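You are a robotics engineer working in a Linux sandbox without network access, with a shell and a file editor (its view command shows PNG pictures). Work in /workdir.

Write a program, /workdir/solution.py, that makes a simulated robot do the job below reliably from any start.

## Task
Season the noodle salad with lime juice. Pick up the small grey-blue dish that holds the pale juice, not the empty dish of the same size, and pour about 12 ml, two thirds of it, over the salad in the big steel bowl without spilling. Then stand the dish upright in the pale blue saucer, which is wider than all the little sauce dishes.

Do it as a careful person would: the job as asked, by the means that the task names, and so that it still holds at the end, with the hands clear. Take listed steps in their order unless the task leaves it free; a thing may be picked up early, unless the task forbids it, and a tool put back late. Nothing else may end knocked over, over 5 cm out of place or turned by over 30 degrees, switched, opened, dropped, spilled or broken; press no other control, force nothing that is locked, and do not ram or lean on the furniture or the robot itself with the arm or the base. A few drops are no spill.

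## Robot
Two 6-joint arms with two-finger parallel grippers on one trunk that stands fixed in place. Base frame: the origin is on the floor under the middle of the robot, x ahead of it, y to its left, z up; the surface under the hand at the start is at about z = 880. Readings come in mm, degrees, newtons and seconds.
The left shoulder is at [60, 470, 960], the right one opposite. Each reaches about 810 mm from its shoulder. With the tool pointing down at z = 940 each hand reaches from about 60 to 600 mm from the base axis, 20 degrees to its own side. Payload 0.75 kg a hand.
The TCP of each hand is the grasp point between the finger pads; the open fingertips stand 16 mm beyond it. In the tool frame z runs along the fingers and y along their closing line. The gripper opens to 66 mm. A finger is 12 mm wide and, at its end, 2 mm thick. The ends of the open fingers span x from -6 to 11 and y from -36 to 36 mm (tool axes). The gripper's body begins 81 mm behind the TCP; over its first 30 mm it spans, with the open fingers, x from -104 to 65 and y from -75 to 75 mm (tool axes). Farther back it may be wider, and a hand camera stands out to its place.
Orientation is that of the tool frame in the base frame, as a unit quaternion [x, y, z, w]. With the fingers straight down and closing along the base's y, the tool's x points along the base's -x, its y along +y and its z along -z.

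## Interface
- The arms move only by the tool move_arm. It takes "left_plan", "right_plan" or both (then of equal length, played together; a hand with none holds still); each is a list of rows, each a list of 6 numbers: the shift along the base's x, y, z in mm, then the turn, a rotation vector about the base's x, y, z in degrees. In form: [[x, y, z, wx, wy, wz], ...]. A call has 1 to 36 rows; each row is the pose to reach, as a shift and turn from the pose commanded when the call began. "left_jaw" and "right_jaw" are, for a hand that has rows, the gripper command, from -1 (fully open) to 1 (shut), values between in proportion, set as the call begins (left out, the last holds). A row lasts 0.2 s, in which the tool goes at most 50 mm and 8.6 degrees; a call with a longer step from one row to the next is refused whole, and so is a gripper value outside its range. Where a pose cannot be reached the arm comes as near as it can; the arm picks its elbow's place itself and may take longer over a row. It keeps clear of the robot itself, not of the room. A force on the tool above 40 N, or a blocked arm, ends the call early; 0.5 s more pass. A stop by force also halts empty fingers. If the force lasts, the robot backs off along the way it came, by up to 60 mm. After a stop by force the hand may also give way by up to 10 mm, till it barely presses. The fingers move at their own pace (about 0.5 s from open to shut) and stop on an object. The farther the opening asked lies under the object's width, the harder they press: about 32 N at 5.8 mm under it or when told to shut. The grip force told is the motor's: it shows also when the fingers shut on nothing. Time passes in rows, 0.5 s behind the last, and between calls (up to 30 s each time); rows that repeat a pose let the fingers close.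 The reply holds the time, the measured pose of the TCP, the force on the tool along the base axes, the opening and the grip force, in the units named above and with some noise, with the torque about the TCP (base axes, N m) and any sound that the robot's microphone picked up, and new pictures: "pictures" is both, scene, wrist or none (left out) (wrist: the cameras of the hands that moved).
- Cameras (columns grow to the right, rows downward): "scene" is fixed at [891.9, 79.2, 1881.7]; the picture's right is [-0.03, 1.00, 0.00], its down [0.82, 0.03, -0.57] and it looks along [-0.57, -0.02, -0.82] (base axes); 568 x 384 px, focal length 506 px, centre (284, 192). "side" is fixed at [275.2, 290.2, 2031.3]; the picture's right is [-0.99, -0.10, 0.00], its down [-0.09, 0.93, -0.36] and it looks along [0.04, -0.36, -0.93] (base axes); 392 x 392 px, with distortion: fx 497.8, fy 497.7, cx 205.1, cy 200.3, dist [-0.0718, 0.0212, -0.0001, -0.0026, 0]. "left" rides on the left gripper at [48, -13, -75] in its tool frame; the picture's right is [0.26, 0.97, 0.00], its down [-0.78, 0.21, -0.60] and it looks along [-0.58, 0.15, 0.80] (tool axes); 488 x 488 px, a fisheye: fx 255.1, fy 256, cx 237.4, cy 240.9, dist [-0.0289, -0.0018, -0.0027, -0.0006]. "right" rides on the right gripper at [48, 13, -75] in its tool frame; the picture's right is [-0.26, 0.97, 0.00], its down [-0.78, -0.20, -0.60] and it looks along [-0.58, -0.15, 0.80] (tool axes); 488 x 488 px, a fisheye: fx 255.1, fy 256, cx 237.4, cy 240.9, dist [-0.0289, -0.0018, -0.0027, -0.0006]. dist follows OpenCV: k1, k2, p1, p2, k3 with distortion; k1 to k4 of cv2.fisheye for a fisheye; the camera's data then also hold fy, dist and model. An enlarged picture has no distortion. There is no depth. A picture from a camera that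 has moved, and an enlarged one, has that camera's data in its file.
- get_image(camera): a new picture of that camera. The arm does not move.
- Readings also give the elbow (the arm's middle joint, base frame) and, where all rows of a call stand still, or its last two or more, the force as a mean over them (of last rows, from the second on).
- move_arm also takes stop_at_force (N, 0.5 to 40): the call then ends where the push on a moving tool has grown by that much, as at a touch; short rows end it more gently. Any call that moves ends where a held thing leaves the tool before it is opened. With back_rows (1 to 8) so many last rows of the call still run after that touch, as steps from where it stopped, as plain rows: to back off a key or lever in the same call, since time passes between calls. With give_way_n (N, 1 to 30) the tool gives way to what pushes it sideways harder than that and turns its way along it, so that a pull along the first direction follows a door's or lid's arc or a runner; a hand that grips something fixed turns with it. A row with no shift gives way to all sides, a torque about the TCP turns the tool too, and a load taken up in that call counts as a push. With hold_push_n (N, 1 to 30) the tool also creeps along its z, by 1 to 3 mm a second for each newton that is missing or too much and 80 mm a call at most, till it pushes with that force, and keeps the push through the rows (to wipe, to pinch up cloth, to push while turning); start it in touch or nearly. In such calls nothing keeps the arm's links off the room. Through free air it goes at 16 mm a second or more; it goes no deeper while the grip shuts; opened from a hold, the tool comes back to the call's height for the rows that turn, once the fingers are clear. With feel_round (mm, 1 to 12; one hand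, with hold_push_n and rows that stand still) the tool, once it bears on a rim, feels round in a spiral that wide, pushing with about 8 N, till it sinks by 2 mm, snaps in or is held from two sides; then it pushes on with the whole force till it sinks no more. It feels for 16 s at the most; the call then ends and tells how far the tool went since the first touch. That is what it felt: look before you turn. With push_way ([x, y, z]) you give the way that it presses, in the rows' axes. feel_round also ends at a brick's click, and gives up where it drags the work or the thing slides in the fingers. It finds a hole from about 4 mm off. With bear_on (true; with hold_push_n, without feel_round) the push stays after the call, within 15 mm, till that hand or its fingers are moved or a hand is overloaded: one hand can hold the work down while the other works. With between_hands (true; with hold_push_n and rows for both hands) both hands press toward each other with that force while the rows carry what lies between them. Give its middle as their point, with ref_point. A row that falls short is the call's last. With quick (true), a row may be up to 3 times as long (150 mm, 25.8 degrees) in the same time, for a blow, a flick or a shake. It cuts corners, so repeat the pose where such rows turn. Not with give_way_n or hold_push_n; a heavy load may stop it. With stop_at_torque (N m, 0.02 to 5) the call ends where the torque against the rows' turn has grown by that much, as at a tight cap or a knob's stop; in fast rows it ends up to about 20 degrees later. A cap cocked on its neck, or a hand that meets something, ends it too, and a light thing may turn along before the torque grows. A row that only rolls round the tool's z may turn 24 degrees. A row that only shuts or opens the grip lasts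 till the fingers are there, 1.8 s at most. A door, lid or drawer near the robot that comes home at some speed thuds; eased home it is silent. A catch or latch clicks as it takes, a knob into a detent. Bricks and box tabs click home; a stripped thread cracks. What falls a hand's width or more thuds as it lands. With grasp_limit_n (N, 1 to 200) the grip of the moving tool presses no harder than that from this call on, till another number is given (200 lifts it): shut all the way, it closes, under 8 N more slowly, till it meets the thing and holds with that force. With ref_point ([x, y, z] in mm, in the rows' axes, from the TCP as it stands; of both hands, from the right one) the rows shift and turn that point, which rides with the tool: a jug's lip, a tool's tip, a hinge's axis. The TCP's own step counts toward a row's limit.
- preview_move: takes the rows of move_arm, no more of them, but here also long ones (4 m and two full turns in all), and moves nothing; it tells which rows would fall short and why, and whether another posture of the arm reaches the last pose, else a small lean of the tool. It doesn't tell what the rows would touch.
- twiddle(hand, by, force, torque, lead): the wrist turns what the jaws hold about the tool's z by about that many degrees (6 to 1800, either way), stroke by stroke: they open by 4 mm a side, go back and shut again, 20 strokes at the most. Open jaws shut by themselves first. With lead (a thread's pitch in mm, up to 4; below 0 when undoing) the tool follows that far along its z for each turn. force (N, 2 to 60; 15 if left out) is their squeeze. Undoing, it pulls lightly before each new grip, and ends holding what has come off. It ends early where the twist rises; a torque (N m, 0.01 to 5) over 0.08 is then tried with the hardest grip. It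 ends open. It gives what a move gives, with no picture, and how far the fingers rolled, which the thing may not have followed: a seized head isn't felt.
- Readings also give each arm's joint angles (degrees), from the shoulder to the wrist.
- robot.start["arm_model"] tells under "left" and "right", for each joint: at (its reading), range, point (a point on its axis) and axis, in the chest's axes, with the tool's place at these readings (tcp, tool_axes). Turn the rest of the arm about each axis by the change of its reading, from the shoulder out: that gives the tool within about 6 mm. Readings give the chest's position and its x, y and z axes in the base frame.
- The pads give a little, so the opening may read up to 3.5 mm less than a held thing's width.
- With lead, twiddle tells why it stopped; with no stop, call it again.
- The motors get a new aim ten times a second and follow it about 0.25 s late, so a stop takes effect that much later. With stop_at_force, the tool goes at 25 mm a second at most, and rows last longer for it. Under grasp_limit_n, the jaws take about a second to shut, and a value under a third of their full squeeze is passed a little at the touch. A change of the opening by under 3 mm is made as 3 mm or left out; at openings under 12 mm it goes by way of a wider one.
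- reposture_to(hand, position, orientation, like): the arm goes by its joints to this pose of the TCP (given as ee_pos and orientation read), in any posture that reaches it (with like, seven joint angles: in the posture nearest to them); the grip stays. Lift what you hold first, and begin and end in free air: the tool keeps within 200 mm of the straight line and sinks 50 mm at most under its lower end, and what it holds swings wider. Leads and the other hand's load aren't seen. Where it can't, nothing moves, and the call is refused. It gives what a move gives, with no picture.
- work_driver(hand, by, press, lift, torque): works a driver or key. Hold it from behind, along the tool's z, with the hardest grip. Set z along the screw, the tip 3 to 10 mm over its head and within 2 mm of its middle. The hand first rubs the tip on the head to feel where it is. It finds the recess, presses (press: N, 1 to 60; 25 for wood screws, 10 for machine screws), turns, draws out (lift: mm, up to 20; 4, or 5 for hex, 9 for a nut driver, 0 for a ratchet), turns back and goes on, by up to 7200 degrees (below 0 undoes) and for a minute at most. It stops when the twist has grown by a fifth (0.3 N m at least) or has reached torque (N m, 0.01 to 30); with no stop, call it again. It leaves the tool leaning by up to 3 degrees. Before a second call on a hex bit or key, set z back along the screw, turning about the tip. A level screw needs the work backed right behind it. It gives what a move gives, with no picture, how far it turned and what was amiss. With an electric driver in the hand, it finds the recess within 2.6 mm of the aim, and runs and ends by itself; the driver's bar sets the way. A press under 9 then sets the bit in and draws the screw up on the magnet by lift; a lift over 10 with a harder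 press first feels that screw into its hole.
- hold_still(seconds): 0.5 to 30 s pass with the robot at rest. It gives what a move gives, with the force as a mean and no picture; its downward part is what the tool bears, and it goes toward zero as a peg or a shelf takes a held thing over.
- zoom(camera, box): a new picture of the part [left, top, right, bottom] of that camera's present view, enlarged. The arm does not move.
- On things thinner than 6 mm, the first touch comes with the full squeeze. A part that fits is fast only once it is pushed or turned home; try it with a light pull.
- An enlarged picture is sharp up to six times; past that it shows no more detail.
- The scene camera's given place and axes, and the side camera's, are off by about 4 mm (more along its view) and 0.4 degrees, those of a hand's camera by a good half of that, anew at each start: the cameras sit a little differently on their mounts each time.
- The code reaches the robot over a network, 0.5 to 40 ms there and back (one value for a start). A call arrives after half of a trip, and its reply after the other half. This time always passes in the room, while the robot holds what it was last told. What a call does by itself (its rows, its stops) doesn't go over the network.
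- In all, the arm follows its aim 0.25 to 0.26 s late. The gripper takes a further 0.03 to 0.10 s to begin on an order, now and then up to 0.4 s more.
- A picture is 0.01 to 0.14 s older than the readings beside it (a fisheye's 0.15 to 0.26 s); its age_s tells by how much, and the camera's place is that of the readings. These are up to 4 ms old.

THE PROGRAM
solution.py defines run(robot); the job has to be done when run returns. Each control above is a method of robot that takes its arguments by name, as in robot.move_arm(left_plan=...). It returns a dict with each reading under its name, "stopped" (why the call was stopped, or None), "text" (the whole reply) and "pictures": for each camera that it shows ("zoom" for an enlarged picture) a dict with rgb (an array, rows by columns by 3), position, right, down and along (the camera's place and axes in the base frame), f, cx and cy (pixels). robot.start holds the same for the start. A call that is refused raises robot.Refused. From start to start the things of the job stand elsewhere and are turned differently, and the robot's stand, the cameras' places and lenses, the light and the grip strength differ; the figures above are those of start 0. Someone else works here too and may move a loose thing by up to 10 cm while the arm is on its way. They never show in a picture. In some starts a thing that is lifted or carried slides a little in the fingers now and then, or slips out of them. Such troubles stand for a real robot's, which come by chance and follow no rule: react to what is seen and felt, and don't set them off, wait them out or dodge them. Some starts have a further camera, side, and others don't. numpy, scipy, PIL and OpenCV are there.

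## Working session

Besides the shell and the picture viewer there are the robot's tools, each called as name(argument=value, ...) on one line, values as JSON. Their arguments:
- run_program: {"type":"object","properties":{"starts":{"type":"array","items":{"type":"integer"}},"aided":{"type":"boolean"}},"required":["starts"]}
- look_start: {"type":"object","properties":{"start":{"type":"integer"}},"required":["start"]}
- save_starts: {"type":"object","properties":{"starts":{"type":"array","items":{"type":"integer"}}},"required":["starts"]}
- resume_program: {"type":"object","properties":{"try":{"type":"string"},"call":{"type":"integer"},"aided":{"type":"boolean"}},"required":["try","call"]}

Start 0 reads:
time_s: 0.0
left_ee_pos: [300.9, 469.8, 1157.8]
left_orientation: [-0.002, 1.0, 0.0, -0.004]
left_ft_force: [0.4, -0.3, 0.0]
left_torque: [-0.01, -0.01, -0.03]
left_grip_width: 66.0
left_grip_force: 0.1
left_joint angles: [-0.1, -19.2, 0.0, 90.8, 0.0, 108.9, 0.1]
left_elbow: [18.1, 469.8, 1263.1]
right_ee_pos: [292.2, -299.6, 1183.6]
right_orientation: [0.0, 1.0, -0.004, -0.002]
right_ft_force: [-0.3, -0.1, -0.1]
right_torque: [0.03, -0.03, 0.01]
right_grip_width: 66.0
right_grip_force: 0.0
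right_joint angles: [36.4, -8.6, 0.0, 75.5, -0.2, 113.5, 36.2]
right_elbow: [71.1, -461.9, 1266.0]
chest position: [0.1, -0.0, 959.8]
chest axes: [[1.0, -0.0002, 0.0], [0.0002, 1.0, 0.0], [0.0, 0.0, 1.0]]
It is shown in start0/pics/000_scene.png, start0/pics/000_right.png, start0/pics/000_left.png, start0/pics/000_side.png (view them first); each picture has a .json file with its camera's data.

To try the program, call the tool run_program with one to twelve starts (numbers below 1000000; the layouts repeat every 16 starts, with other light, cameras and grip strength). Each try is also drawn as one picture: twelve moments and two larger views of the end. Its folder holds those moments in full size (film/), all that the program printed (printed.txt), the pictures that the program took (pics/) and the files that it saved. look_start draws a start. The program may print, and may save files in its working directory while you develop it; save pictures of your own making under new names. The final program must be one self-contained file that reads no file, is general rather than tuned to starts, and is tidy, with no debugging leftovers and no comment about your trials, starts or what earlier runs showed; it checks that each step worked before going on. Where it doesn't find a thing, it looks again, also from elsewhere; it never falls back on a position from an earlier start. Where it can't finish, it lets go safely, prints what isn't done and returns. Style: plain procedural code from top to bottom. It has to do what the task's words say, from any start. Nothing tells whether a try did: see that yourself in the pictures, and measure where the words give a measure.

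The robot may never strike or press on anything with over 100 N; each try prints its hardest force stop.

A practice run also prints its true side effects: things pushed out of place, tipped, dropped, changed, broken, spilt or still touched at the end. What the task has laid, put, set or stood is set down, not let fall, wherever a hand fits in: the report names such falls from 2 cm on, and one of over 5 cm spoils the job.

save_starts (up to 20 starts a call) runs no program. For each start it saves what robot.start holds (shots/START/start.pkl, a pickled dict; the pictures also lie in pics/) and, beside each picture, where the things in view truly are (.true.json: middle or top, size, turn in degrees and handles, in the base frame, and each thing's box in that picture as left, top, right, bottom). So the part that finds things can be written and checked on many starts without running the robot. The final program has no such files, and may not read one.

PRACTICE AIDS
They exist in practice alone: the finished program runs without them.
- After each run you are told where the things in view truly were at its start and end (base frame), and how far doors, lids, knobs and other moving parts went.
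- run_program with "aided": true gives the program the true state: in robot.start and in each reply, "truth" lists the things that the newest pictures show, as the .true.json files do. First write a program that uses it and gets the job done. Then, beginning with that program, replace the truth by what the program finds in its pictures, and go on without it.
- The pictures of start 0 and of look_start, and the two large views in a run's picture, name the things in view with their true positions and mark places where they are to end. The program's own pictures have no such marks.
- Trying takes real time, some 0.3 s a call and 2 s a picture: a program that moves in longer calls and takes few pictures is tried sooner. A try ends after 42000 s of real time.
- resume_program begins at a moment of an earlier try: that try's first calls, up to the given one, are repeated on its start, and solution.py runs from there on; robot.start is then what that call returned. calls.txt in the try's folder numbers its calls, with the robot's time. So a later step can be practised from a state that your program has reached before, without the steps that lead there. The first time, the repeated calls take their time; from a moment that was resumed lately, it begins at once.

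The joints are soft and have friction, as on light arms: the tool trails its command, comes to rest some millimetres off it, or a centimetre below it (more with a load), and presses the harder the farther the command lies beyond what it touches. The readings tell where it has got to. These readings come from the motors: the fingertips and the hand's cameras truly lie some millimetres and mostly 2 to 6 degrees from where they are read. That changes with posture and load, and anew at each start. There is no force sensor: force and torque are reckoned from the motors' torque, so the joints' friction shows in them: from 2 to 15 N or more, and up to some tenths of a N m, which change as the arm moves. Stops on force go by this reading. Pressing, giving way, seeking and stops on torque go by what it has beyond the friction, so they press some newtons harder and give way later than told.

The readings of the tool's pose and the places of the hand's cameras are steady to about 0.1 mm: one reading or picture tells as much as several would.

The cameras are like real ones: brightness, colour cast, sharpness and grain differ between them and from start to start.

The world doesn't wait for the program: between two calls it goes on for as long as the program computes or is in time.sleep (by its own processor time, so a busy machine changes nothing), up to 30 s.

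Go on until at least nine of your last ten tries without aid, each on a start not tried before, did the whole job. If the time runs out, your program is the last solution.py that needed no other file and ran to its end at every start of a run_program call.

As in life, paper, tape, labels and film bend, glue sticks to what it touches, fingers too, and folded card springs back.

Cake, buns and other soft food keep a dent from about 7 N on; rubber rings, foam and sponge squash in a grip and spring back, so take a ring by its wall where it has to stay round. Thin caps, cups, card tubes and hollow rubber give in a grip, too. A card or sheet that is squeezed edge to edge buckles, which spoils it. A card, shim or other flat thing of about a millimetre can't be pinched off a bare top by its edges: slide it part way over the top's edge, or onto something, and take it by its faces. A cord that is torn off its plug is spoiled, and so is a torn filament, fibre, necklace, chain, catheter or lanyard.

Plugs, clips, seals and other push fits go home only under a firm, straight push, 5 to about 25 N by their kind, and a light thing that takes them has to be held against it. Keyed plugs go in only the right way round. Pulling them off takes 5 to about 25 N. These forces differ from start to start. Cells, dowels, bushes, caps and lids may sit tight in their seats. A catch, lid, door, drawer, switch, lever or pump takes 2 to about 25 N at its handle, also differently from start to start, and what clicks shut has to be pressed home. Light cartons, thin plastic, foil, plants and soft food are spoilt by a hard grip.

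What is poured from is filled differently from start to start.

```bash
cd /workdir; ls -laR . | head -50; for f in start0/pics/*.json; do echo $f; cat $f; echo; done; python3 -c "import cv2, numpy, scipy; print(cv2.__version__, numpy.__version__, scipy.__version__)"; nproc; free -g
```

```text
.:
total 16
drwxr-xr-x  4 agent agent 4096 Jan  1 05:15 .
drwxr-xr-x 22 root  root  4096 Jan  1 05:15 ..
drwxr-xr-x  2 agent agent 4096 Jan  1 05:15 pics
drwxr-xr-x  3 agent agent 4096 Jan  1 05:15 start0

./pics:
total 8
drwxr-xr-x 2 agent agent 4096 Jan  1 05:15 .
drwxr-xr-x 4 agent agent 4096 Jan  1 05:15 ..

./start0:
total 12
drwxr-xr-x 3 agent agent 4096 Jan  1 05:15 .
drwxr-xr-x 4 agent agent 4096 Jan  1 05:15 ..
drwxr-xr-x 2 agent agent 4096 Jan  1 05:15 pics

./start0/pics:
total 1164
drwxr-xr-x 2 agent agent   4096 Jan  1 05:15 .
drwxr-xr-x 3 agent agent   4096 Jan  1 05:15 ..
-rw-r--r-- 1 agent agent    272 Jan  1  1970 000_left.json
-rw-r--r-- 1 agent agent 312037 Jan  1  1970 000_left.png
-rw-r--r-- 1 agent agent    274 Jan  1  1970 000_right.json
-rw-r--r-- 1 agent agent 288736 Jan  1  1970 000_right.png
-rw-r--r-- 1 agent agent    193 Jan  1  1970 000_scene.json
-rw-r--r-- 1 agent agent 305841 Jan  1  1970 000_scene.png
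-rw-r--r-- 1 agent agent    277 Jan  1  1970 000_side.json
-rw-r--r-- 1 agent agent 253239 Jan  1  1970 000_side.png
start0/pics/000_left.json
{"position": [254.1, 458.5, 1233.7], "right": [-0.26, 0.9656, 0.0012], "down": [0.7795, 0.2091, 0.5904], "along": [0.5699, 0.1545, -0.8071], "f": 255.1, "cx": 237.4, "cy": 240.9, "fy": 256.0, "dist": [-0.0289, -0.0018, -0.0027, -0.0006], "model": "fisheye", "age_s": 0.23}
start0/pics/000_right.json
{"position": [245.3, -287.0, 1258.6], "right": [0.2544, 0.967, -0.0074], "down": [0.7782, -0.2, 0.5953], "along": [0.5742, -0.1571, -0.8035], "f": 255.1, "cx": 237.4, "cy": 240.9, "fy": 256.0, "dist": [-0.0289, -0.0018, -0.0027, -0.0006], "model": "fisheye", "age_s": 0.221}
start0/pics/000_scene.json
{"position": [891.9, 79.2, 1881.7], "right": [-0.0325, 0.9995, 0.0], "down": [0.8212, 0.0267, -0.57], "along": [-0.5697, -0.0185, -0.8216], "f": 505.9, "cx": 284.0, "cy": 192.0, "age_s": 0.097}
start0/pics/000_side.json
{"position": [275.2, 290.2, 2031.3], "right": [-0.9949, -0.1013, 0.0], "down": [-0.0946, 0.9288, -0.3582], "along": [0.0363, -0.3564, -0.9336], "f": 497.8, "cx": 205.1, "cy": 200.3, "fy": 497.7, "dist": [-0.0718, 0.0212, -0.0001, -0.0026, 0], "model": "radial", "age_s": 0.067}
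4.12.0 2.3.5 1.16.1
2
               total        used        free      shared  buff/cache   available
Mem:               3           0           3           0           0           3
Swap:              0           0           0
```

View /workdir/start0/pics/000_scene.png

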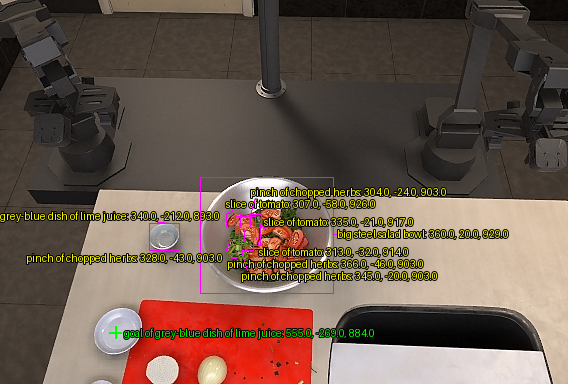

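View /workdir/start0/pics/000_right.png

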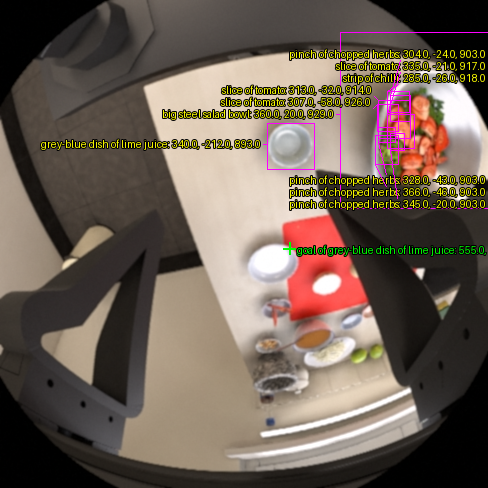

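View /workdir/start0/pics/000_left.png

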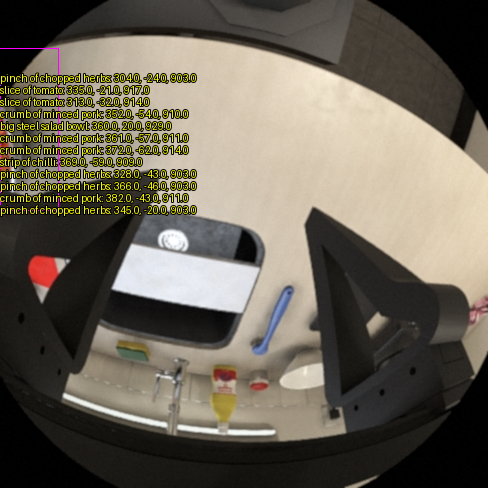

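View /workdir/start0/pics/000_side.png

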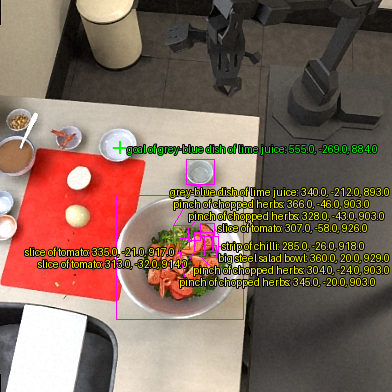

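save_starts(starts=[0,1,2,3,4,5,6,7,8,9,10,11,12,13,14,15,16,17,18,19])

```text
shots/0: start.pkl, pics/000_scene.true.json, pics/000_right.true.json, pics/000_left.true.json, pics/000_side.true.json
shots/1: start.pkl, pics/000_scene.true.json, pics/000_right.true.json, pics/000_left.true.json, pics/000_side.true.json
shots/2: start.pkl, pics/000_scene.true.json, pics/000_right.true.json, pics/000_left.true.json, pics/000_side.true.json
shots/3: start.pkl, pics/000_scene.true.json, pics/000_right.true.json, pics/000_left.true.json, pics/000_side.true.json
shots/4: start.pkl, pics/000_scene.true.json, pics/000_right.true.json, pics/000_left.true.json, pics/000_side.true.json
shots/5: start.pkl, pics/000_scene.true.json, pics/000_right.true.json, pics/000_left.true.json, pics/000_side.true.json
shots/6: start.pkl, pics/000_scene.true.json, pics/000_right.true.json, pics/000_left.true.json, pics/000_side.true.json
shots/7: start.pkl, pics/000_scene.true.json, pics/000_right.true.json, pics/000_left.true.json, pics/000_side.true.json
shots/8: start.pkl, pics/000_scene.true.json, pics/000_right.true.json, pics/000_left.true.json, pics/000_side.true.json
shots/9: start.pkl, pics/000_scene.true.json, pics/000_right.true.json, pics/000_left.true.json, pics/000_side.true.json
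shots/10: start.pkl, pics/000_scene.true.json, pics/000_right.true.json, pics/000_left.true.json, pics/000_side.true.json
shots/11: start.pkl, pics/000_scene.true.json, pics/000_right.true.json, pics/000_left.true.json, pics/000_side.true.json
shots/12: start.pkl, pics/000_scene.true.json, pics/000_right.true.json, pics/000_left.true.json, pics/000_side.true.json
shots/13: start.pkl, pics/000_scene.true.json, pics/000_right.true.json, pics/000_left.true.json, pics/000_side.true.json
shots/14: start.pkl, pics/000_scene.true.json, pics/000_right.true.json, pics/000_left.true.json, pics/000_side.true.json
shots/15: start.pkl, pics/000_scene.true.json, pics/000_right.true.json, pics/000_left.true.json, pics/000_side.true.json
shots/16: start.pkl, pics/000_scene.true.json, pics/000_right.true.json, pics/000_left.true.json, pics/000_side.true.json
shots/17: start.pkl, pics/000_scene.true.json, pics/000_right.true.json, pics/000_left.true.json, pics/000_side.true.json
shots/18: start.pkl, pics/000_scene.true.json, pics/000_right.true.json, pics/000_left.true.json, pics/000_side.true.json
shots/19: start.pkl, pics/000_scene.true.json, pics/000_right.true.json, pics/000_left.true.json, pics/000_side.true.json
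```

```bash
cd /workdir; ls shots/0 shots/0/pics; cat shots/0/pics/000_scene.true.json; python3 -c "
import pickle
s=pickle.load(open('shots/0/start.pkl','rb'))
for k,v in s.items():
    if k=='pictures':
        for c,p in v.items(): print(c,{a:(b.shape if hasattr(b,'shape') and a=='rgb' else b) for a,b in p.items()})
    else: print(k,repr(v))
"
```

```text
shots/0:
pics
start.pkl

shots/0/pics:
000_left.json
000_left.png
000_left.true.json
000_right.json
000_right.png
000_right.true.json
000_scene.json
000_scene.png
000_scene.true.json
000_side.json
000_side.png
000_side.true.json
{"time_s": 0.0, "things": [{"name": "grey-blue dish of lime juice", "centre": [340.0, -212.0, 893.0], "size": [66.0, 66.0, 27.0], "yaw": 140.0, "tilt": 0, "foot_top_z": [880.0, 907.0], "box": [149, 223, 179, 250]}, {"name": "big steel salad bowl", "centre": [360.0, 20.0, 929.0], "size": [278.0, 278.0, 98.0], "yaw": -90.0, "tilt": 0, "foot_top_z": [880.0, 978.0], "box": [200, 177, 333, 293]}, {"name": "saucer", "top": [555.0, -269.0, 884.0], "size": [53.0, 53.0], "yaw": -90.0}, {"name": "slice of tomato", "centre": [307.0, -58.0, 926.0], "size": [29.0, 34.0, 19.0], "yaw": -90.0, "tilt": 7, "foot_top_z": [914.0, 938.0], "box": [226, 213, 240, 227]}, {"name": "crumb of minced pork", "centre": [372.0, -62.0, 914.0], "size": [10.0, 9.0, 6.0], "yaw": -87.0, "tilt": 24, "foot_top_z": [909.0, 919.0]}, {"name": "crumb of minced pork", "centre": [361.0, -57.0, 911.0], "size": [10.0, 9.0, 5.0], "yaw": -86.0, "tilt": 40, "foot_top_z": [905.0, 918.0]}, {"name": "strip of chilli", "centre": [369.0, -59.0, 909.0], "size": [11.0, 49.0, 3.0], "yaw": -73.0, "tilt": 0, "foot_top_z": [908.0, 911.0]}, {"name": "crumb of minced pork", "centre": [352.0, -54.0, 910.0], "size": [10.0, 7.0, 6.0], "yaw": -90.0, "tilt":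 10, "foot_top_z": [906.0, 914.0]}, {"name": "slice of tomato", "centre": [313.0, -32.0, 914.0], "size": [42.0, 47.0, 7.0], "yaw": -92.0, "tilt": 10, "foot_top_z": [905.0, 923.0], "box": [235, 216, 255, 235]}, {"name": "strip of chilli", "centre": [285.0, -26.0, 918.0], "size": [38.0, 19.0, 3.0], "yaw": -78.0, "tilt": 55, "foot_top_z": [902.0, 933.0]}, {"name": "pinch of chopped herbs", "centre": [328.0, -43.0, 903.0], "size": [38.0, 40.0, 11.0], "yaw": -90.0, "tilt": 0, "foot_top_z": [897.0, 908.0], "box": [229, 229, 244, 241]}, {"name": "pinch of chopped herbs", "centre": [366.0, -46.0, 903.0], "size": [35.0, 39.0, 11.0], "yaw": -90.0, "tilt": 0, "foot_top_z": [897.0, 908.0], "box": [227, 239, 245, 257]}, {"name": "crumb of minced pork", "centre": [382.0, -43.0, 911.0], "size": [9.0, 10.0, 6.0], "yaw": -90.0, "tilt": 12, "foot_top_z": [906.0, 915.0]}, {"name": "slice of tomato", "centre": [335.0, -21.0, 917.0], "size": [48.0, 48.0, 7.0], "yaw": -91.0, "tilt": 11, "foot_top_z": [907.0, 927.0], "box": [239, 223, 260, 245]}, {"name": "pinch of chopped herbs", "centre": [304.0, -24.0, 903.0], "size": [41.0, 42.0, 11.0], "yaw": -90.0, "tilt": 0, "foot_top_z": [897.0, 908.0], "box": [250, 214, 261, 227]}, {"name": "pinch of chopped herbs", "centre": [345.0, -20.0, 903.0], "size": [38.0, 38.0, 11.0], "yaw": -91.0, "tilt": 0, "foot_top_z": [897.0, 908.0], "box": [241, 237, 253, 250]}]}stopped None
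text 'time_s: 0.0\nleft_ee_pos: [300.9, 469.8, 1157.8]\nleft_orientation: [-0.002, 1.0, 0.0, -0.004]\nleft_ft_force: [0.4, -0.3, 0.0]\nleft_torque: [-0.01, -0.01, -0.03]\nleft_grip_width: 66.0\nleft_grip_force: 0.1\nleft_joint angles: [-0.1, -19.2, 0.0, 90.8, 0.0, 108.9, 0.1]\nleft_elbow: [18.1, 469.8, 1263.1]\nright_ee_pos: [292.2, -299.6, 1183.6]\nright_orientation: [0.0, 1.0, -0.004, -0.002]\nright_ft_force: [-0.3, -0.1, -0.1]\nright_torque: [0.03, -0.03, 0.01]\nright_grip_width: 66.0\nright_grip_force: 0.0\nright_joint angles: [36.4, -8.6, 0.0, 75.5, -0.2, 113.5, 36.2]\nright_elbow: [71.1, -461.9, 1266.0]\nchest position: [0.1, -0.0, 959.8]\nchest axes: [[1.0, -0.0002, 0.0], [0.0002, 1.0, 0.0], [0.0, 0.0, 1.0]]'
time_s 0.0
left_ee_pos [300.9, 469.8, 1157.8]
left_orientation [-0.002, 1.0, 0.0, -0.004]
left_ft_force [0.4, -0.3, 0.0]
left_torque [-0.01, -0.01, -0.03]
left_grip_width 66.0
left_grip_force 0.1
left_joint angles [-0.1, -19.2, 0.0, 90.8, 0.0, 108.9, 0.1]
left_elbow [18.1, 469.8, 1263.1]
right_ee_pos [292.2, -299.6, 1183.6]
right_orientation [0.0, 1.0, -0.004, -0.002]
right_ft_force [-0.3, -0.1, -0.1]
right_torque [0.03, -0.03, 0.01]
right_grip_width 66.0
right_grip_force 0.0
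right_joint angles [36.4, -8.6, 0.0, 75.5, -0.2, 113.5, 36.2]
right_elbow [71.1, -461.9, 1266.0]
chest position [0.1, -0.0, 959.8]
chest axes [[1.0, -0.0002, 0.0], [0.0002, 1.0, 0.0], [0.0, 0.0, 1.0]]
scene {'position': array([ 891.9,   79.2, 1881.7]), 'right': array([-0.0325,  0.9995,  0.    ]), 'down': array([ 0.8212,  0.0267, -0.57  ]), 'along': array([-0.5697, -0.0185, -0.8216]), 'f': 505.9, 'cx': 284.0, 'cy': 192.0, 'age_s': 0.097, 'rgb': (384, 568, 3)}
right {'position': array([ 245.3, -287. , 1258.6]), 'right': array([ 0.2544,  0.967 , -0.0074]), 'down': array([ 0.7782, -0.2   ,  0.5953]), 'along': array([ 0.5742, -0.1571, -0.8035]), 'f': 255.1, 'cx': 237.4, 'cy': 240.9, 'fy': 256.0, 'dist': array([-0.0289, -0.0018, -0.0027, -0.0006]), 'model': 'fisheye', 'age_s': 0.221, 'rgb': (488, 488, 3)}
left {'position': array([ 254.1,  458.5, 1233.7]), 'right': array([-0.26  ,  0.9656,  0.0012]), 'down': array([0.7795, 0.2091, 0.5904]), 'along': array([ 0.5699,  0.1545, -0.8071]), 'f': 255.1, 'cx': 237.4, 'cy': 240.9, 'fy': 256.0, 'dist': array([-0.0289, -0.0018, -0.0027, -0.0006]), 'model': 'fisheye', 'age_s': 0.23, 'rgb': (488, 488, 3)}
side {'position': array([ 275.2,  290.2, 2031.3]), 'right': array([-0.9949, -0.1013,  0.    ]), 'down': array([-0.0946,  0.9288, -0.3582]), 'along': array([ 0.0363, -0.3564, -0.9336]), 'f': 497.8, 'cx': 205.1, 'cy': 200.3, 'fy': 497.7, 'dist': array([-0.0718,  0.0212, -0.0001, -0.0026,  0.    ]), 'model': 'radial', 'age_s': 0.067, 'rgb': (392, 392, 3)}
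arm_model {'left': {'at': [-0.07, -19.18, 0.0, 90.79, 0.05, 108.9, 0.09], 'range': [[-175.0, 175.0], [-104.0, 70.0], [0.0, 0.0], [2.0, 178.0], [-175.0, 175.0], [-105.0, 126.0], [-175.0, 175.0]], 'point': [[60.0, 470.0, -48.1], [60.0, 470.0, 0.0], [60.0, 470.0, 0.0], [17.7, 469.9, 302.9], [207.5, 470.2, 366.0], [302.3, 470.3, 397.6], [301.4, 470.2, 292.8]], 'axis': [[0.0, 0.0, -1.0], [-0.0012, 1.0, 0.0], [0.0, 0.0, 0.0], [-0.0012, 1.0, 0.0], [-0.9489, -0.0011, -0.3155], [-0.0009, 1.0, -0.0008], [0.0088, 0.0008, 1.0]], 'slides': [False, False, False, False, False, False, False], 'tcp': [300.7, 470.1, 197.8], 'tool_axes': [[-1.0, -0.0034, 0.008], [-0.0034, 1.0, -0.0007], [-0.008, -0.0008, -1.0]]}, 'right': {'at': [36.4, -8.63, 0.0, 75.52, -0.2, 113.53, 36.22], 'range': [[-175.0, 175.0], [-104.0, 70.0], [0.0, 0.0], [2.0, 178.0], [-175.0, 175.0], [-105.0, 126.0], [-175.0, 175.0]], 'point': [[60.0, -470.0, -48.0], [60.0, -470.0, 0.0], [60.0, -470.0, 0.0], [71.1, -461.8, 305.5], [219.2, -352.6, 384.1], [293.2, -298.1, 423.3], [292.8, -298.8, 318.6]], 'axis': [[0.0, 0.0, 1.0], [-0.5934, 0.8049, 0.0], [0.0, 0.0, 0.0], [-0.5934, 0.8049, 0.0], [0.7403, 0.5458, 0.3926], [-0.5923, 0.8057, -0.0032], [-0.004, -0.0069, -1.0]], 'slides': [False, False, False, False, False, False, False], 'tcp': [292.5, -299.4, 223.6], 'tool_axes': [[-1.0, -0.0009, 0.0032], [-0.001, 1.0, -0.0069], [-0.0032, -0.0069, -1.0]]}}
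```

```bash
cd /workdir; mkdir -p dev; cat > dev/summ.py <<'E'
import json,glob,pickle,numpy as np,cv2
for i in range(20):
    s=pickle.load(open(f'shots/{i}/start.pkl','rb'))
    th={}
    for f in glob.glob(f'shots/{i}/pics/*.true.json'):
        for t in json.load(open(f))['things']:
            th.setdefault(t['name'],t)
    print(i,list(s['pictures']),'L',s['left_ee_pos'],'R',s['right_ee_pos'],'chest',s['chest position'],s['chest axes'][0], 'scene',s['pictures']['scene']['position'],s['pictures']['scene']['f'])
    for n,t in th.items():
        if any(k in n for k in('tomato','pork','chilli','herbs')): continue
        print('    ',n,{k:v for k,v in t.items() if k not in('name','box')})
for cam in ['scene','right','left','side']:
    ims=[]
    for i in range(16):
        s=pickle.load(open(f'shots/{i}/start.pkl','rb'))
        if cam in s['pictures']: im=s['pictures'][cam]['rgb'][:,:,::-1].copy()
        else: im=np.zeros((392,392,3),np.uint8)
        cv2.putText(im,str(i),(5,25),0,0.8,(0,255,255),2)
        ims.append(im)
    for k in range(2):
        sub=ims[8*k:8*k+8]
        if cam=='scene':
            sub=sub+[np.zeros_like(sub[0])]
            cv2.imwrite(f'dev/m_{cam}{k}.png',np.vstack([np.hstack(sub[3*r:3*r+3]) for r in range(3)]))
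        else:
            cv2.imwrite(f'dev/m_{cam}{k}.png',np.vstack([np.hstack(sub[4*r:4*r+4]) for r in range(2)]))
E
python3 dev/summ.py
```

```text
0 ['scene', 'right', 'left', 'side'] L [300.9, 469.8, 1157.8] R [292.2, -299.6, 1183.6] chest [0.1, -0.0, 959.8] [1.0, -0.0002, 0.0] scene [ 891.9   79.2 1881.7] 505.9
     grey-blue dish of lime juice {'centre': [340.0, -212.0, 893.0], 'size': [66.0, 66.0, 27.0], 'yaw': 140.0, 'tilt': 0, 'foot_top_z': [880.0, 907.0]}
     big steel salad bowl {'centre': [360.0, 20.0, 929.0], 'size': [278.0, 278.0, 98.0], 'yaw': -90.0, 'tilt': 0, 'foot_top_z': [880.0, 978.0]}
     saucer {'top': [555.0, -269.0, 884.0], 'size': [53.0, 53.0], 'yaw': -90.0}
1 ['scene', 'right', 'left', 'side'] L [300.6, 469.6, 1179.2] R [256.4, -135.7, 1181.9] chest [-0.1, 0.1, 960.1] [1.0, -0.0002, 0.0] scene [ 474.2 -373.  1814.7] 371.3
     grey-blue dish of lime juice {'centre': [329.0, -220.0, 893.0], 'size': [66.0, 66.0, 27.0], 'yaw': -17.0, 'tilt': 0, 'foot_top_z': [880.0, 907.0]}
     big steel salad bowl {'centre': [360.0, 170.0, 929.0], 'size': [278.0, 278.0, 98.0], 'yaw': -90.0, 'tilt': 0, 'foot_top_z': [880.0, 978.0]}
     saucer {'top': [555.0, -119.0, 884.0], 'size': [53.0, 53.0], 'yaw': -90.0}
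2 ['scene', 'right', 'left', 'side'] L [301.0, 470.5, 1176.7] R [251.8, -143.1, 1182.0] chest [0.0, -0.1, 959.9] [1.0, -0.0002, 0.0] scene [ 907.6 -358.8 1723.4] 376.7
     grey-blue dish of lime juice {'centre': [396.0, -143.0, 893.0], 'size': [66.0, 66.0, 27.0], 'yaw': -139.0, 'tilt': 0, 'foot_top_z': [880.0, 907.0]}
     big steel salad bowl {'centre': [410.0, 70.0, 929.0], 'size': [278.0, 278.0, 98.0], 'yaw': -90.0, 'tilt': 0, 'foot_top_z': [880.0, 978.0]}
     saucer {'top': [605.0, -219.0, 884.0], 'size': [53.0, 53.0], 'yaw': -90.0}
3 ['scene', 'right', 'left', 'side'] L [300.0, 470.1, 1158.3] R [285.5, -306.5, 1183.9] chest [0.2, -0.1, 960.0] [1.0, 0.0, 0.0] scene [ 884.  -471.7 1653.4] 377.2
     grey-blue dish of lime juice {'centre': [419.0, -222.0, 893.0], 'size': [66.0, 66.0, 27.0], 'yaw': 57.0, 'tilt': 0, 'foot_top_z': [880.0, 907.0]}
     big steel salad bowl {'centre': [360.0, 20.0, 929.0], 'size': [278.0, 278.0, 98.0], 'yaw': -90.0, 'tilt': 0, 'foot_top_z': [880.0, 978.0]}
     saucer {'top': [555.0, -269.0, 884.0], 'size': [53.0, 53.0], 'yaw': -90.0}
     pale blue saucer {'centre': [555.0, -269.0, 891.0], 'size': [94.0, 94.0, 21.0], 'yaw': -90.0, 'tilt': 1, 'foot_top_z': [880.0, 903.0]}
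4 ['scene', 'right', 'left', 'side'] L [300.7, 469.3, 1158.2] R [281.5, -309.8, 1183.3] chest [-0.1, 0.2, 960.2] [1.0, -0.0002, 0.0] scene [ 904.5  -93.8 1838.4] 435.3
     grey-blue dish of lime juice {'centre': [351.0, -346.0, 893.0], 'size': [66.0, 66.0, 27.0], 'yaw': 131.0, 'tilt': 0, 'foot_top_z': [880.0, 907.0]}
     big steel salad bowl {'centre': [360.0, 20.0, 929.0], 'size': [278.0, 278.0, 98.0], 'yaw': -90.0, 'tilt': 0, 'foot_top_z': [880.0, 978.0]}
     saucer {'top': [555.0, -269.0, 884.0], 'size': [53.0, 53.0], 'yaw': -90.0}
     pale blue saucer {'centre': [555.0, -269.0, 891.0], 'size': [94.0, 94.0, 21.0], 'yaw': -90.0, 'tilt': 1, 'foot_top_z': [880.0, 903.0]}
5 ['scene', 'right', 'left', 'side'] L [300.3, 470.2, 1158.0] R [288.4, -303.8, 1184.0] chest [-0.1, -0.1, 959.9] [1.0, 0.0, 0.0] scene [ 801.4  663.3 1679.1] 527.5
     grey-blue dish of lime juice {'centre': [335.0, -281.0, 893.0], 'size': [66.0, 66.0, 27.0], 'yaw': -12.0, 'tilt': 0, 'foot_top_z': [880.0, 907.0]}
     big steel salad bowl {'centre': [360.0, 20.0, 929.0], 'size': [278.0, 278.0, 98.0], 'yaw': -90.0, 'tilt': 0, 'foot_top_z': [880.0, 978.0]}
     saucer {'top': [555.0, -269.0, 884.0], 'size': [53.0, 53.0], 'yaw': -90.0}
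     pale blue saucer {'centre': [555.0, -269.0, 891.0], 'size': [94.0, 94.0, 21.0], 'yaw': -90.0, 'tilt': 1, 'foot_top_z': [880.0, 903.0]}
6 ['scene', 'right', 'left', 'side'] L [300.8, 470.2, 1157.4] R [259.1, -328.7, 1213.5] chest [-0.1, -0.2, 960.0] [1.0, -0.0002, 0.0] scene [ 951.2  364.2 1719.8] 469.1
     grey-blue dish of lime juice {'centre': [321.0, -335.0, 893.0], 'size': [66.0, 66.0, 27.0], 'yaw': -172.0, 'tilt': 0, 'foot_top_z': [880.0, 907.0]}
     big steel salad bowl {'centre': [360.0, 20.0, 929.0], 'size': [278.0, 278.0, 98.0], 'yaw': -90.0, 'tilt': 0, 'foot_top_z': [880.0, 978.0]}
     saucer {'top': [555.0, -269.0, 884.0], 'size': [53.0, 53.0], 'yaw': -90.0}
7 ['scene', 'right', 'left', 'side'] L [300.4, 469.9, 1157.7] R [286.9, -208.0, 1182.9] chest [-0.1, -0.0, 960.0] [1.0, -0.0002, 0.0] scene [ 864.6  480.9 1783.2] 527.5
     grey-blue dish of lime juice {'centre': [300.0, -156.0, 893.0], 'size': [66.0, 66.0, 27.0], 'yaw': 78.0, 'tilt': 0, 'foot_top_z': [880.0, 907.0]}
     big steel salad bowl {'centre': [360.0, 70.0, 929.0], 'size': [278.0, 278.0, 98.0], 'yaw': -90.0, 'tilt': 0, 'foot_top_z': [880.0, 978.0]}
     saucer {'top': [555.0, -219.0, 884.0], 'size': [53.0, 53.0], 'yaw': -90.0}
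8 ['scene', 'right', 'left', 'side'] L [301.0, 470.1, 1179.1] R [314.0, -276.8, 1183.1] chest [0.1, 0.0, 960.2] [1.0, -0.0002, 0.0] scene [-239.8 -297.3 1688.9] 527.5
     grey-blue dish of lime juice {'centre': [394.0, -148.0, 893.0], 'size': [66.0, 66.0, 27.0], 'yaw': 19.0, 'tilt': 0, 'foot_top_z': [880.0, 907.0]}
     big steel salad bowl {'centre': [360.0, 70.0, 929.0], 'size': [278.0, 278.0, 98.0], 'yaw': -90.0, 'tilt': 0, 'foot_top_z': [880.0, 978.0]}
     saucer {'top': [555.0, -219.0, 884.0], 'size': [53.0, 53.0], 'yaw': -90.0}
     pale blue saucer {'centre': [555.0, -219.0, 891.0], 'size': [94.0, 94.0, 21.0], 'yaw': -90.0, 'tilt': 1, 'foot_top_z': [880.0, 903.0]}
9 ['scene', 'right', 'left', 'side'] L [300.4, 470.0, 1179.0] R [252.4, -142.9, 1182.7] chest [0.0, 0.1, 960.1] [1.0, -0.0002, 0.0] scene [ 838.2  756.9 1553.9] 527.5
     grey-blue dish of lime juice {'centre': [422.0, -161.0, 893.0], 'size': [66.0, 66.0, 27.0], 'yaw': 101.0, 'tilt': 0, 'foot_top_z': [880.0, 907.0]}
     big steel salad bowl {'centre': [360.0, 120.0, 929.0], 'size': [278.0, 278.0, 98.0], 'yaw': -90.0, 'tilt': 0, 'foot_top_z': [880.0, 978.0]}
     saucer {'top': [555.0, -169.0, 884.0], 'size': [53.0, 53.0], 'yaw': -90.0}
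10 ['scene', 'right', 'left', 'side'] L [300.4, 469.9, 1158.7] R [300.3, -188.4, 1182.7] chest [0.1, -0.0, 960.0] [1.0, 0.0, 0.0] scene [ -20.8  737.1 1740.2] 527.5
     grey-blue dish of lime juice {'centre': [286.0, -82.0, 893.0], 'size': [66.0, 66.0, 27.0], 'yaw': 154.0, 'tilt': 0, 'foot_top_z': [880.0, 907.0]}
     big steel salad bowl {'centre': [360.0, 120.0, 929.0], 'size': [278.0, 278.0, 98.0], 'yaw': -90.0, 'tilt': 0, 'foot_top_z': [880.0, 978.0]}
     saucer {'top': [555.0, -169.0, 884.0], 'size': [53.0, 53.0], 'yaw': -90.0}
11 ['scene', 'right', 'left', 'side'] L [300.5, 470.5, 1158.0] R [309.8, -282.0, 1183.5] chest [-0.2, -0.0, 960.2] [1.0, -0.0002, 0.0] scene [1072.3  498.7 1597.4] 490.2
     grey-blue dish of lime juice {'centre': [482.0, -290.0, 893.0], 'size': [66.0, 66.0, 27.0], 'yaw': 88.0, 'tilt': 0, 'foot_top_z': [880.0, 907.0]}
     big steel salad bowl {'centre': [410.0, 20.0, 929.0], 'size': [278.0, 278.0, 98.0], 'yaw': -90.0, 'tilt': 0, 'foot_top_z': [880.0, 978.0]}
     saucer {'top': [605.0, -269.0, 884.0], 'size': [53.0, 53.0], 'yaw': -90.0}
12 ['scene', 'right', 'left', 'side'] L [300.6, 470.2, 1157.9] R [292.5, -199.9, 1183.4] chest [-0.1, 0.0, 959.9] [1.0, 0.0, 0.0] scene [ 974.5  237.5 1822.9] 512.8
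     grey-blue dish of lime juice {'centre': [464.0, -142.0, 893.0], 'size': [66.0, 66.0, 27.0], 'yaw': 178.0, 'tilt': 0, 'foot_top_z': [880.0, 907.0]}
     big steel salad bowl {'centre': [410.0, 70.0, 929.0], 'size': [278.0, 278.0, 98.0], 'yaw': -90.0, 'tilt': 0, 'foot_top_z': [880.0, 978.0]}
     saucer {'top': [605.0, -219.0, 884.0], 'size': [53.0, 53.0], 'yaw': -90.0}
13 ['scene', 'right', 'left', 'side'] L [300.6, 470.6, 1177.8] R [265.8, -118.1, 1181.9] chest [0.1, 0.2, 960.1] [1.0, -0.0002, 0.0] scene [ 981.8  286.9 1740.9] 527.5
     grey-blue dish of lime juice {'centre': [432.0, -116.0, 893.0], 'size': [66.0, 66.0, 27.0], 'yaw': 44.0, 'tilt': 0, 'foot_top_z': [880.0, 907.0]}
     big steel salad bowl {'centre': [360.0, 120.0, 929.0], 'size': [278.0, 278.0, 98.0], 'yaw': -90.0, 'tilt': 0, 'foot_top_z': [880.0, 978.0]}
     saucer {'top': [555.0, -169.0, 884.0], 'size': [53.0, 53.0], 'yaw': -90.0}
14 ['scene', 'right', 'left', 'side'] L [301.0, 470.1, 1179.0] R [281.8, -215.1, 1182.5] chest [-0.0, -0.1, 960.0] [1.0, 0.0, 0.0] scene [ 585.2  660.4 1801.4] 518.9
     grey-blue dish of lime juice {'centre': [405.0, -246.0, 893.0], 'size': [66.0, 66.0, 27.0], 'yaw': -94.0, 'tilt': 0, 'foot_top_z': [880.0, 907.0]}
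     big steel salad bowl {'centre': [410.0, 70.0, 929.0], 'size': [278.0, 278.0, 98.0], 'yaw': -90.0, 'tilt': 0, 'foot_top_z': [880.0, 978.0]}
     saucer {'top': [605.0, -219.0, 884.0], 'size': [53.0, 53.0], 'yaw': -90.0}
15 ['scene', 'right', 'left', 'side'] L [300.8, 469.7, 1178.5] R [294.3, -196.7, 1182.8] chest [-0.1, 0.1, 959.9] [1.0, -0.0002, 0.0] scene [ 351.3  687.1 1864.9] 527.5
     grey-blue dish of lime juice {'centre': [327.0, -129.0, 893.0], 'size': [66.0, 66.0, 27.0], 'yaw': 133.0, 'tilt': 0, 'foot_top_z': [880.0, 907.0]}
     big steel salad bowl {'centre': [410.0, 70.0, 929.0], 'size': [278.0, 278.0, 98.0], 'yaw': -90.0, 'tilt': 0, 'foot_top_z': [880.0, 978.0]}
     saucer {'top': [605.0, -219.0, 884.0], 'size': [53.0, 53.0], 'yaw': -90.0}
16 ['scene', 'right', 'left', 'side'] L [300.9, 470.3, 1158.0] R [284.0, -308.0, 1183.5] chest [-0.1, 0.0, 960.0] [1.0, -0.0002, 0.0] scene [ 805.3 -266.  1855.4] 383.6
     grey-blue dish of lime juice {'centre': [340.0, -212.0, 893.0], 'size': [66.0, 66.0, 27.0], 'yaw': 140.0, 'tilt': 0, 'foot_top_z': [880.0, 907.0]}
     big steel salad bowl {'centre': [360.0, 20.0, 929.0], 'size': [278.0, 278.0, 98.0], 'yaw': -90.0, 'tilt': 0, 'foot_top_z': [880.0, 978.0]}
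     saucer {'top': [555.0, -269.0, 884.0], 'size': [53.0, 53.0], 'yaw': -90.0}
     pale blue saucer {'centre': [555.0, -269.0, 891.0], 'size': [94.0, 94.0, 21.0], 'yaw': -90.0, 'tilt': 1, 'foot_top_z': [880.0, 903.0]}
17 ['scene', 'right', 'left', 'side'] L [300.7, 469.4, 1179.1] R [304.6, -182.4, 1182.2] chest [-0.1, -0.1, 960.0] [1.0, -0.0002, 0.0] scene [1058.5  645.1 1918.5] 527.5
     grey-blue dish of lime juice {'centre': [329.0, -220.0, 893.0], 'size': [66.0, 66.0, 27.0], 'yaw': -17.0, 'tilt': 0, 'foot_top_z': [880.0, 907.0]}
     big steel salad bowl {'centre': [360.0, 170.0, 929.0], 'size': [278.0, 278.0, 98.0], 'yaw': -90.0, 'tilt': 0, 'foot_top_z': [880.0, 978.0]}
     saucer {'top': [555.0, -119.0, 884.0], 'size': [53.0, 53.0], 'yaw': -90.0}
18 ['scene', 'right', 'left', 'side'] L [300.8, 470.4, 1176.8] R [252.3, -142.1, 1182.3] chest [0.0, -0.1, 959.9] [1.0, -0.0002, 0.0] scene [ 596.7 -492.8 1785.2] 395.4
     grey-blue dish of lime juice {'centre': [396.0, -143.0, 893.0], 'size': [66.0, 66.0, 27.0], 'yaw': -139.0, 'tilt': 0, 'foot_top_z': [880.0, 907.0]}
     big steel salad bowl {'centre': [410.0, 70.0, 929.0], 'size': [278.0, 278.0, 98.0], 'yaw': -90.0, 'tilt': 0, 'foot_top_z': [880.0, 978.0]}
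     saucer {'top': [605.0, -219.0, 884.0], 'size': [53.0, 53.0], 'yaw': -90.0}
19 ['scene', 'right', 'left', 'side'] L [300.3, 469.9, 1158.2] R [308.3, -283.4, 1205.0] chest [0.2, -0.1, 960.0] [1.0, 0.0, 0.0] scene [ 678.  -415.9 1838.3] 376.7
     grey-blue dish of lime juice {'centre': [419.0, -222.0, 893.0], 'size': [66.0, 66.0, 27.0], 'yaw': 57.0, 'tilt': 0, 'foot_top_z': [880.0, 907.0]}
     big steel salad bowl {'centre': [360.0, 20.0, 929.0], 'size': [278.0, 278.0, 98.0], 'yaw': -90.0, 'tilt': 0, 'foot_top_z': [880.0, 978.0]}
     saucer {'top': [555.0, -269.0, 884.0], 'size': [53.0, 53.0], 'yaw': -90.0}
     pale blue saucer {'centre': [555.0, -269.0, 891.0], 'size': [94.0, 94.0, 21.0], 'yaw': -90.0, 'tilt': 1, 'foot_top_z': [880.0, 903.0]}
```

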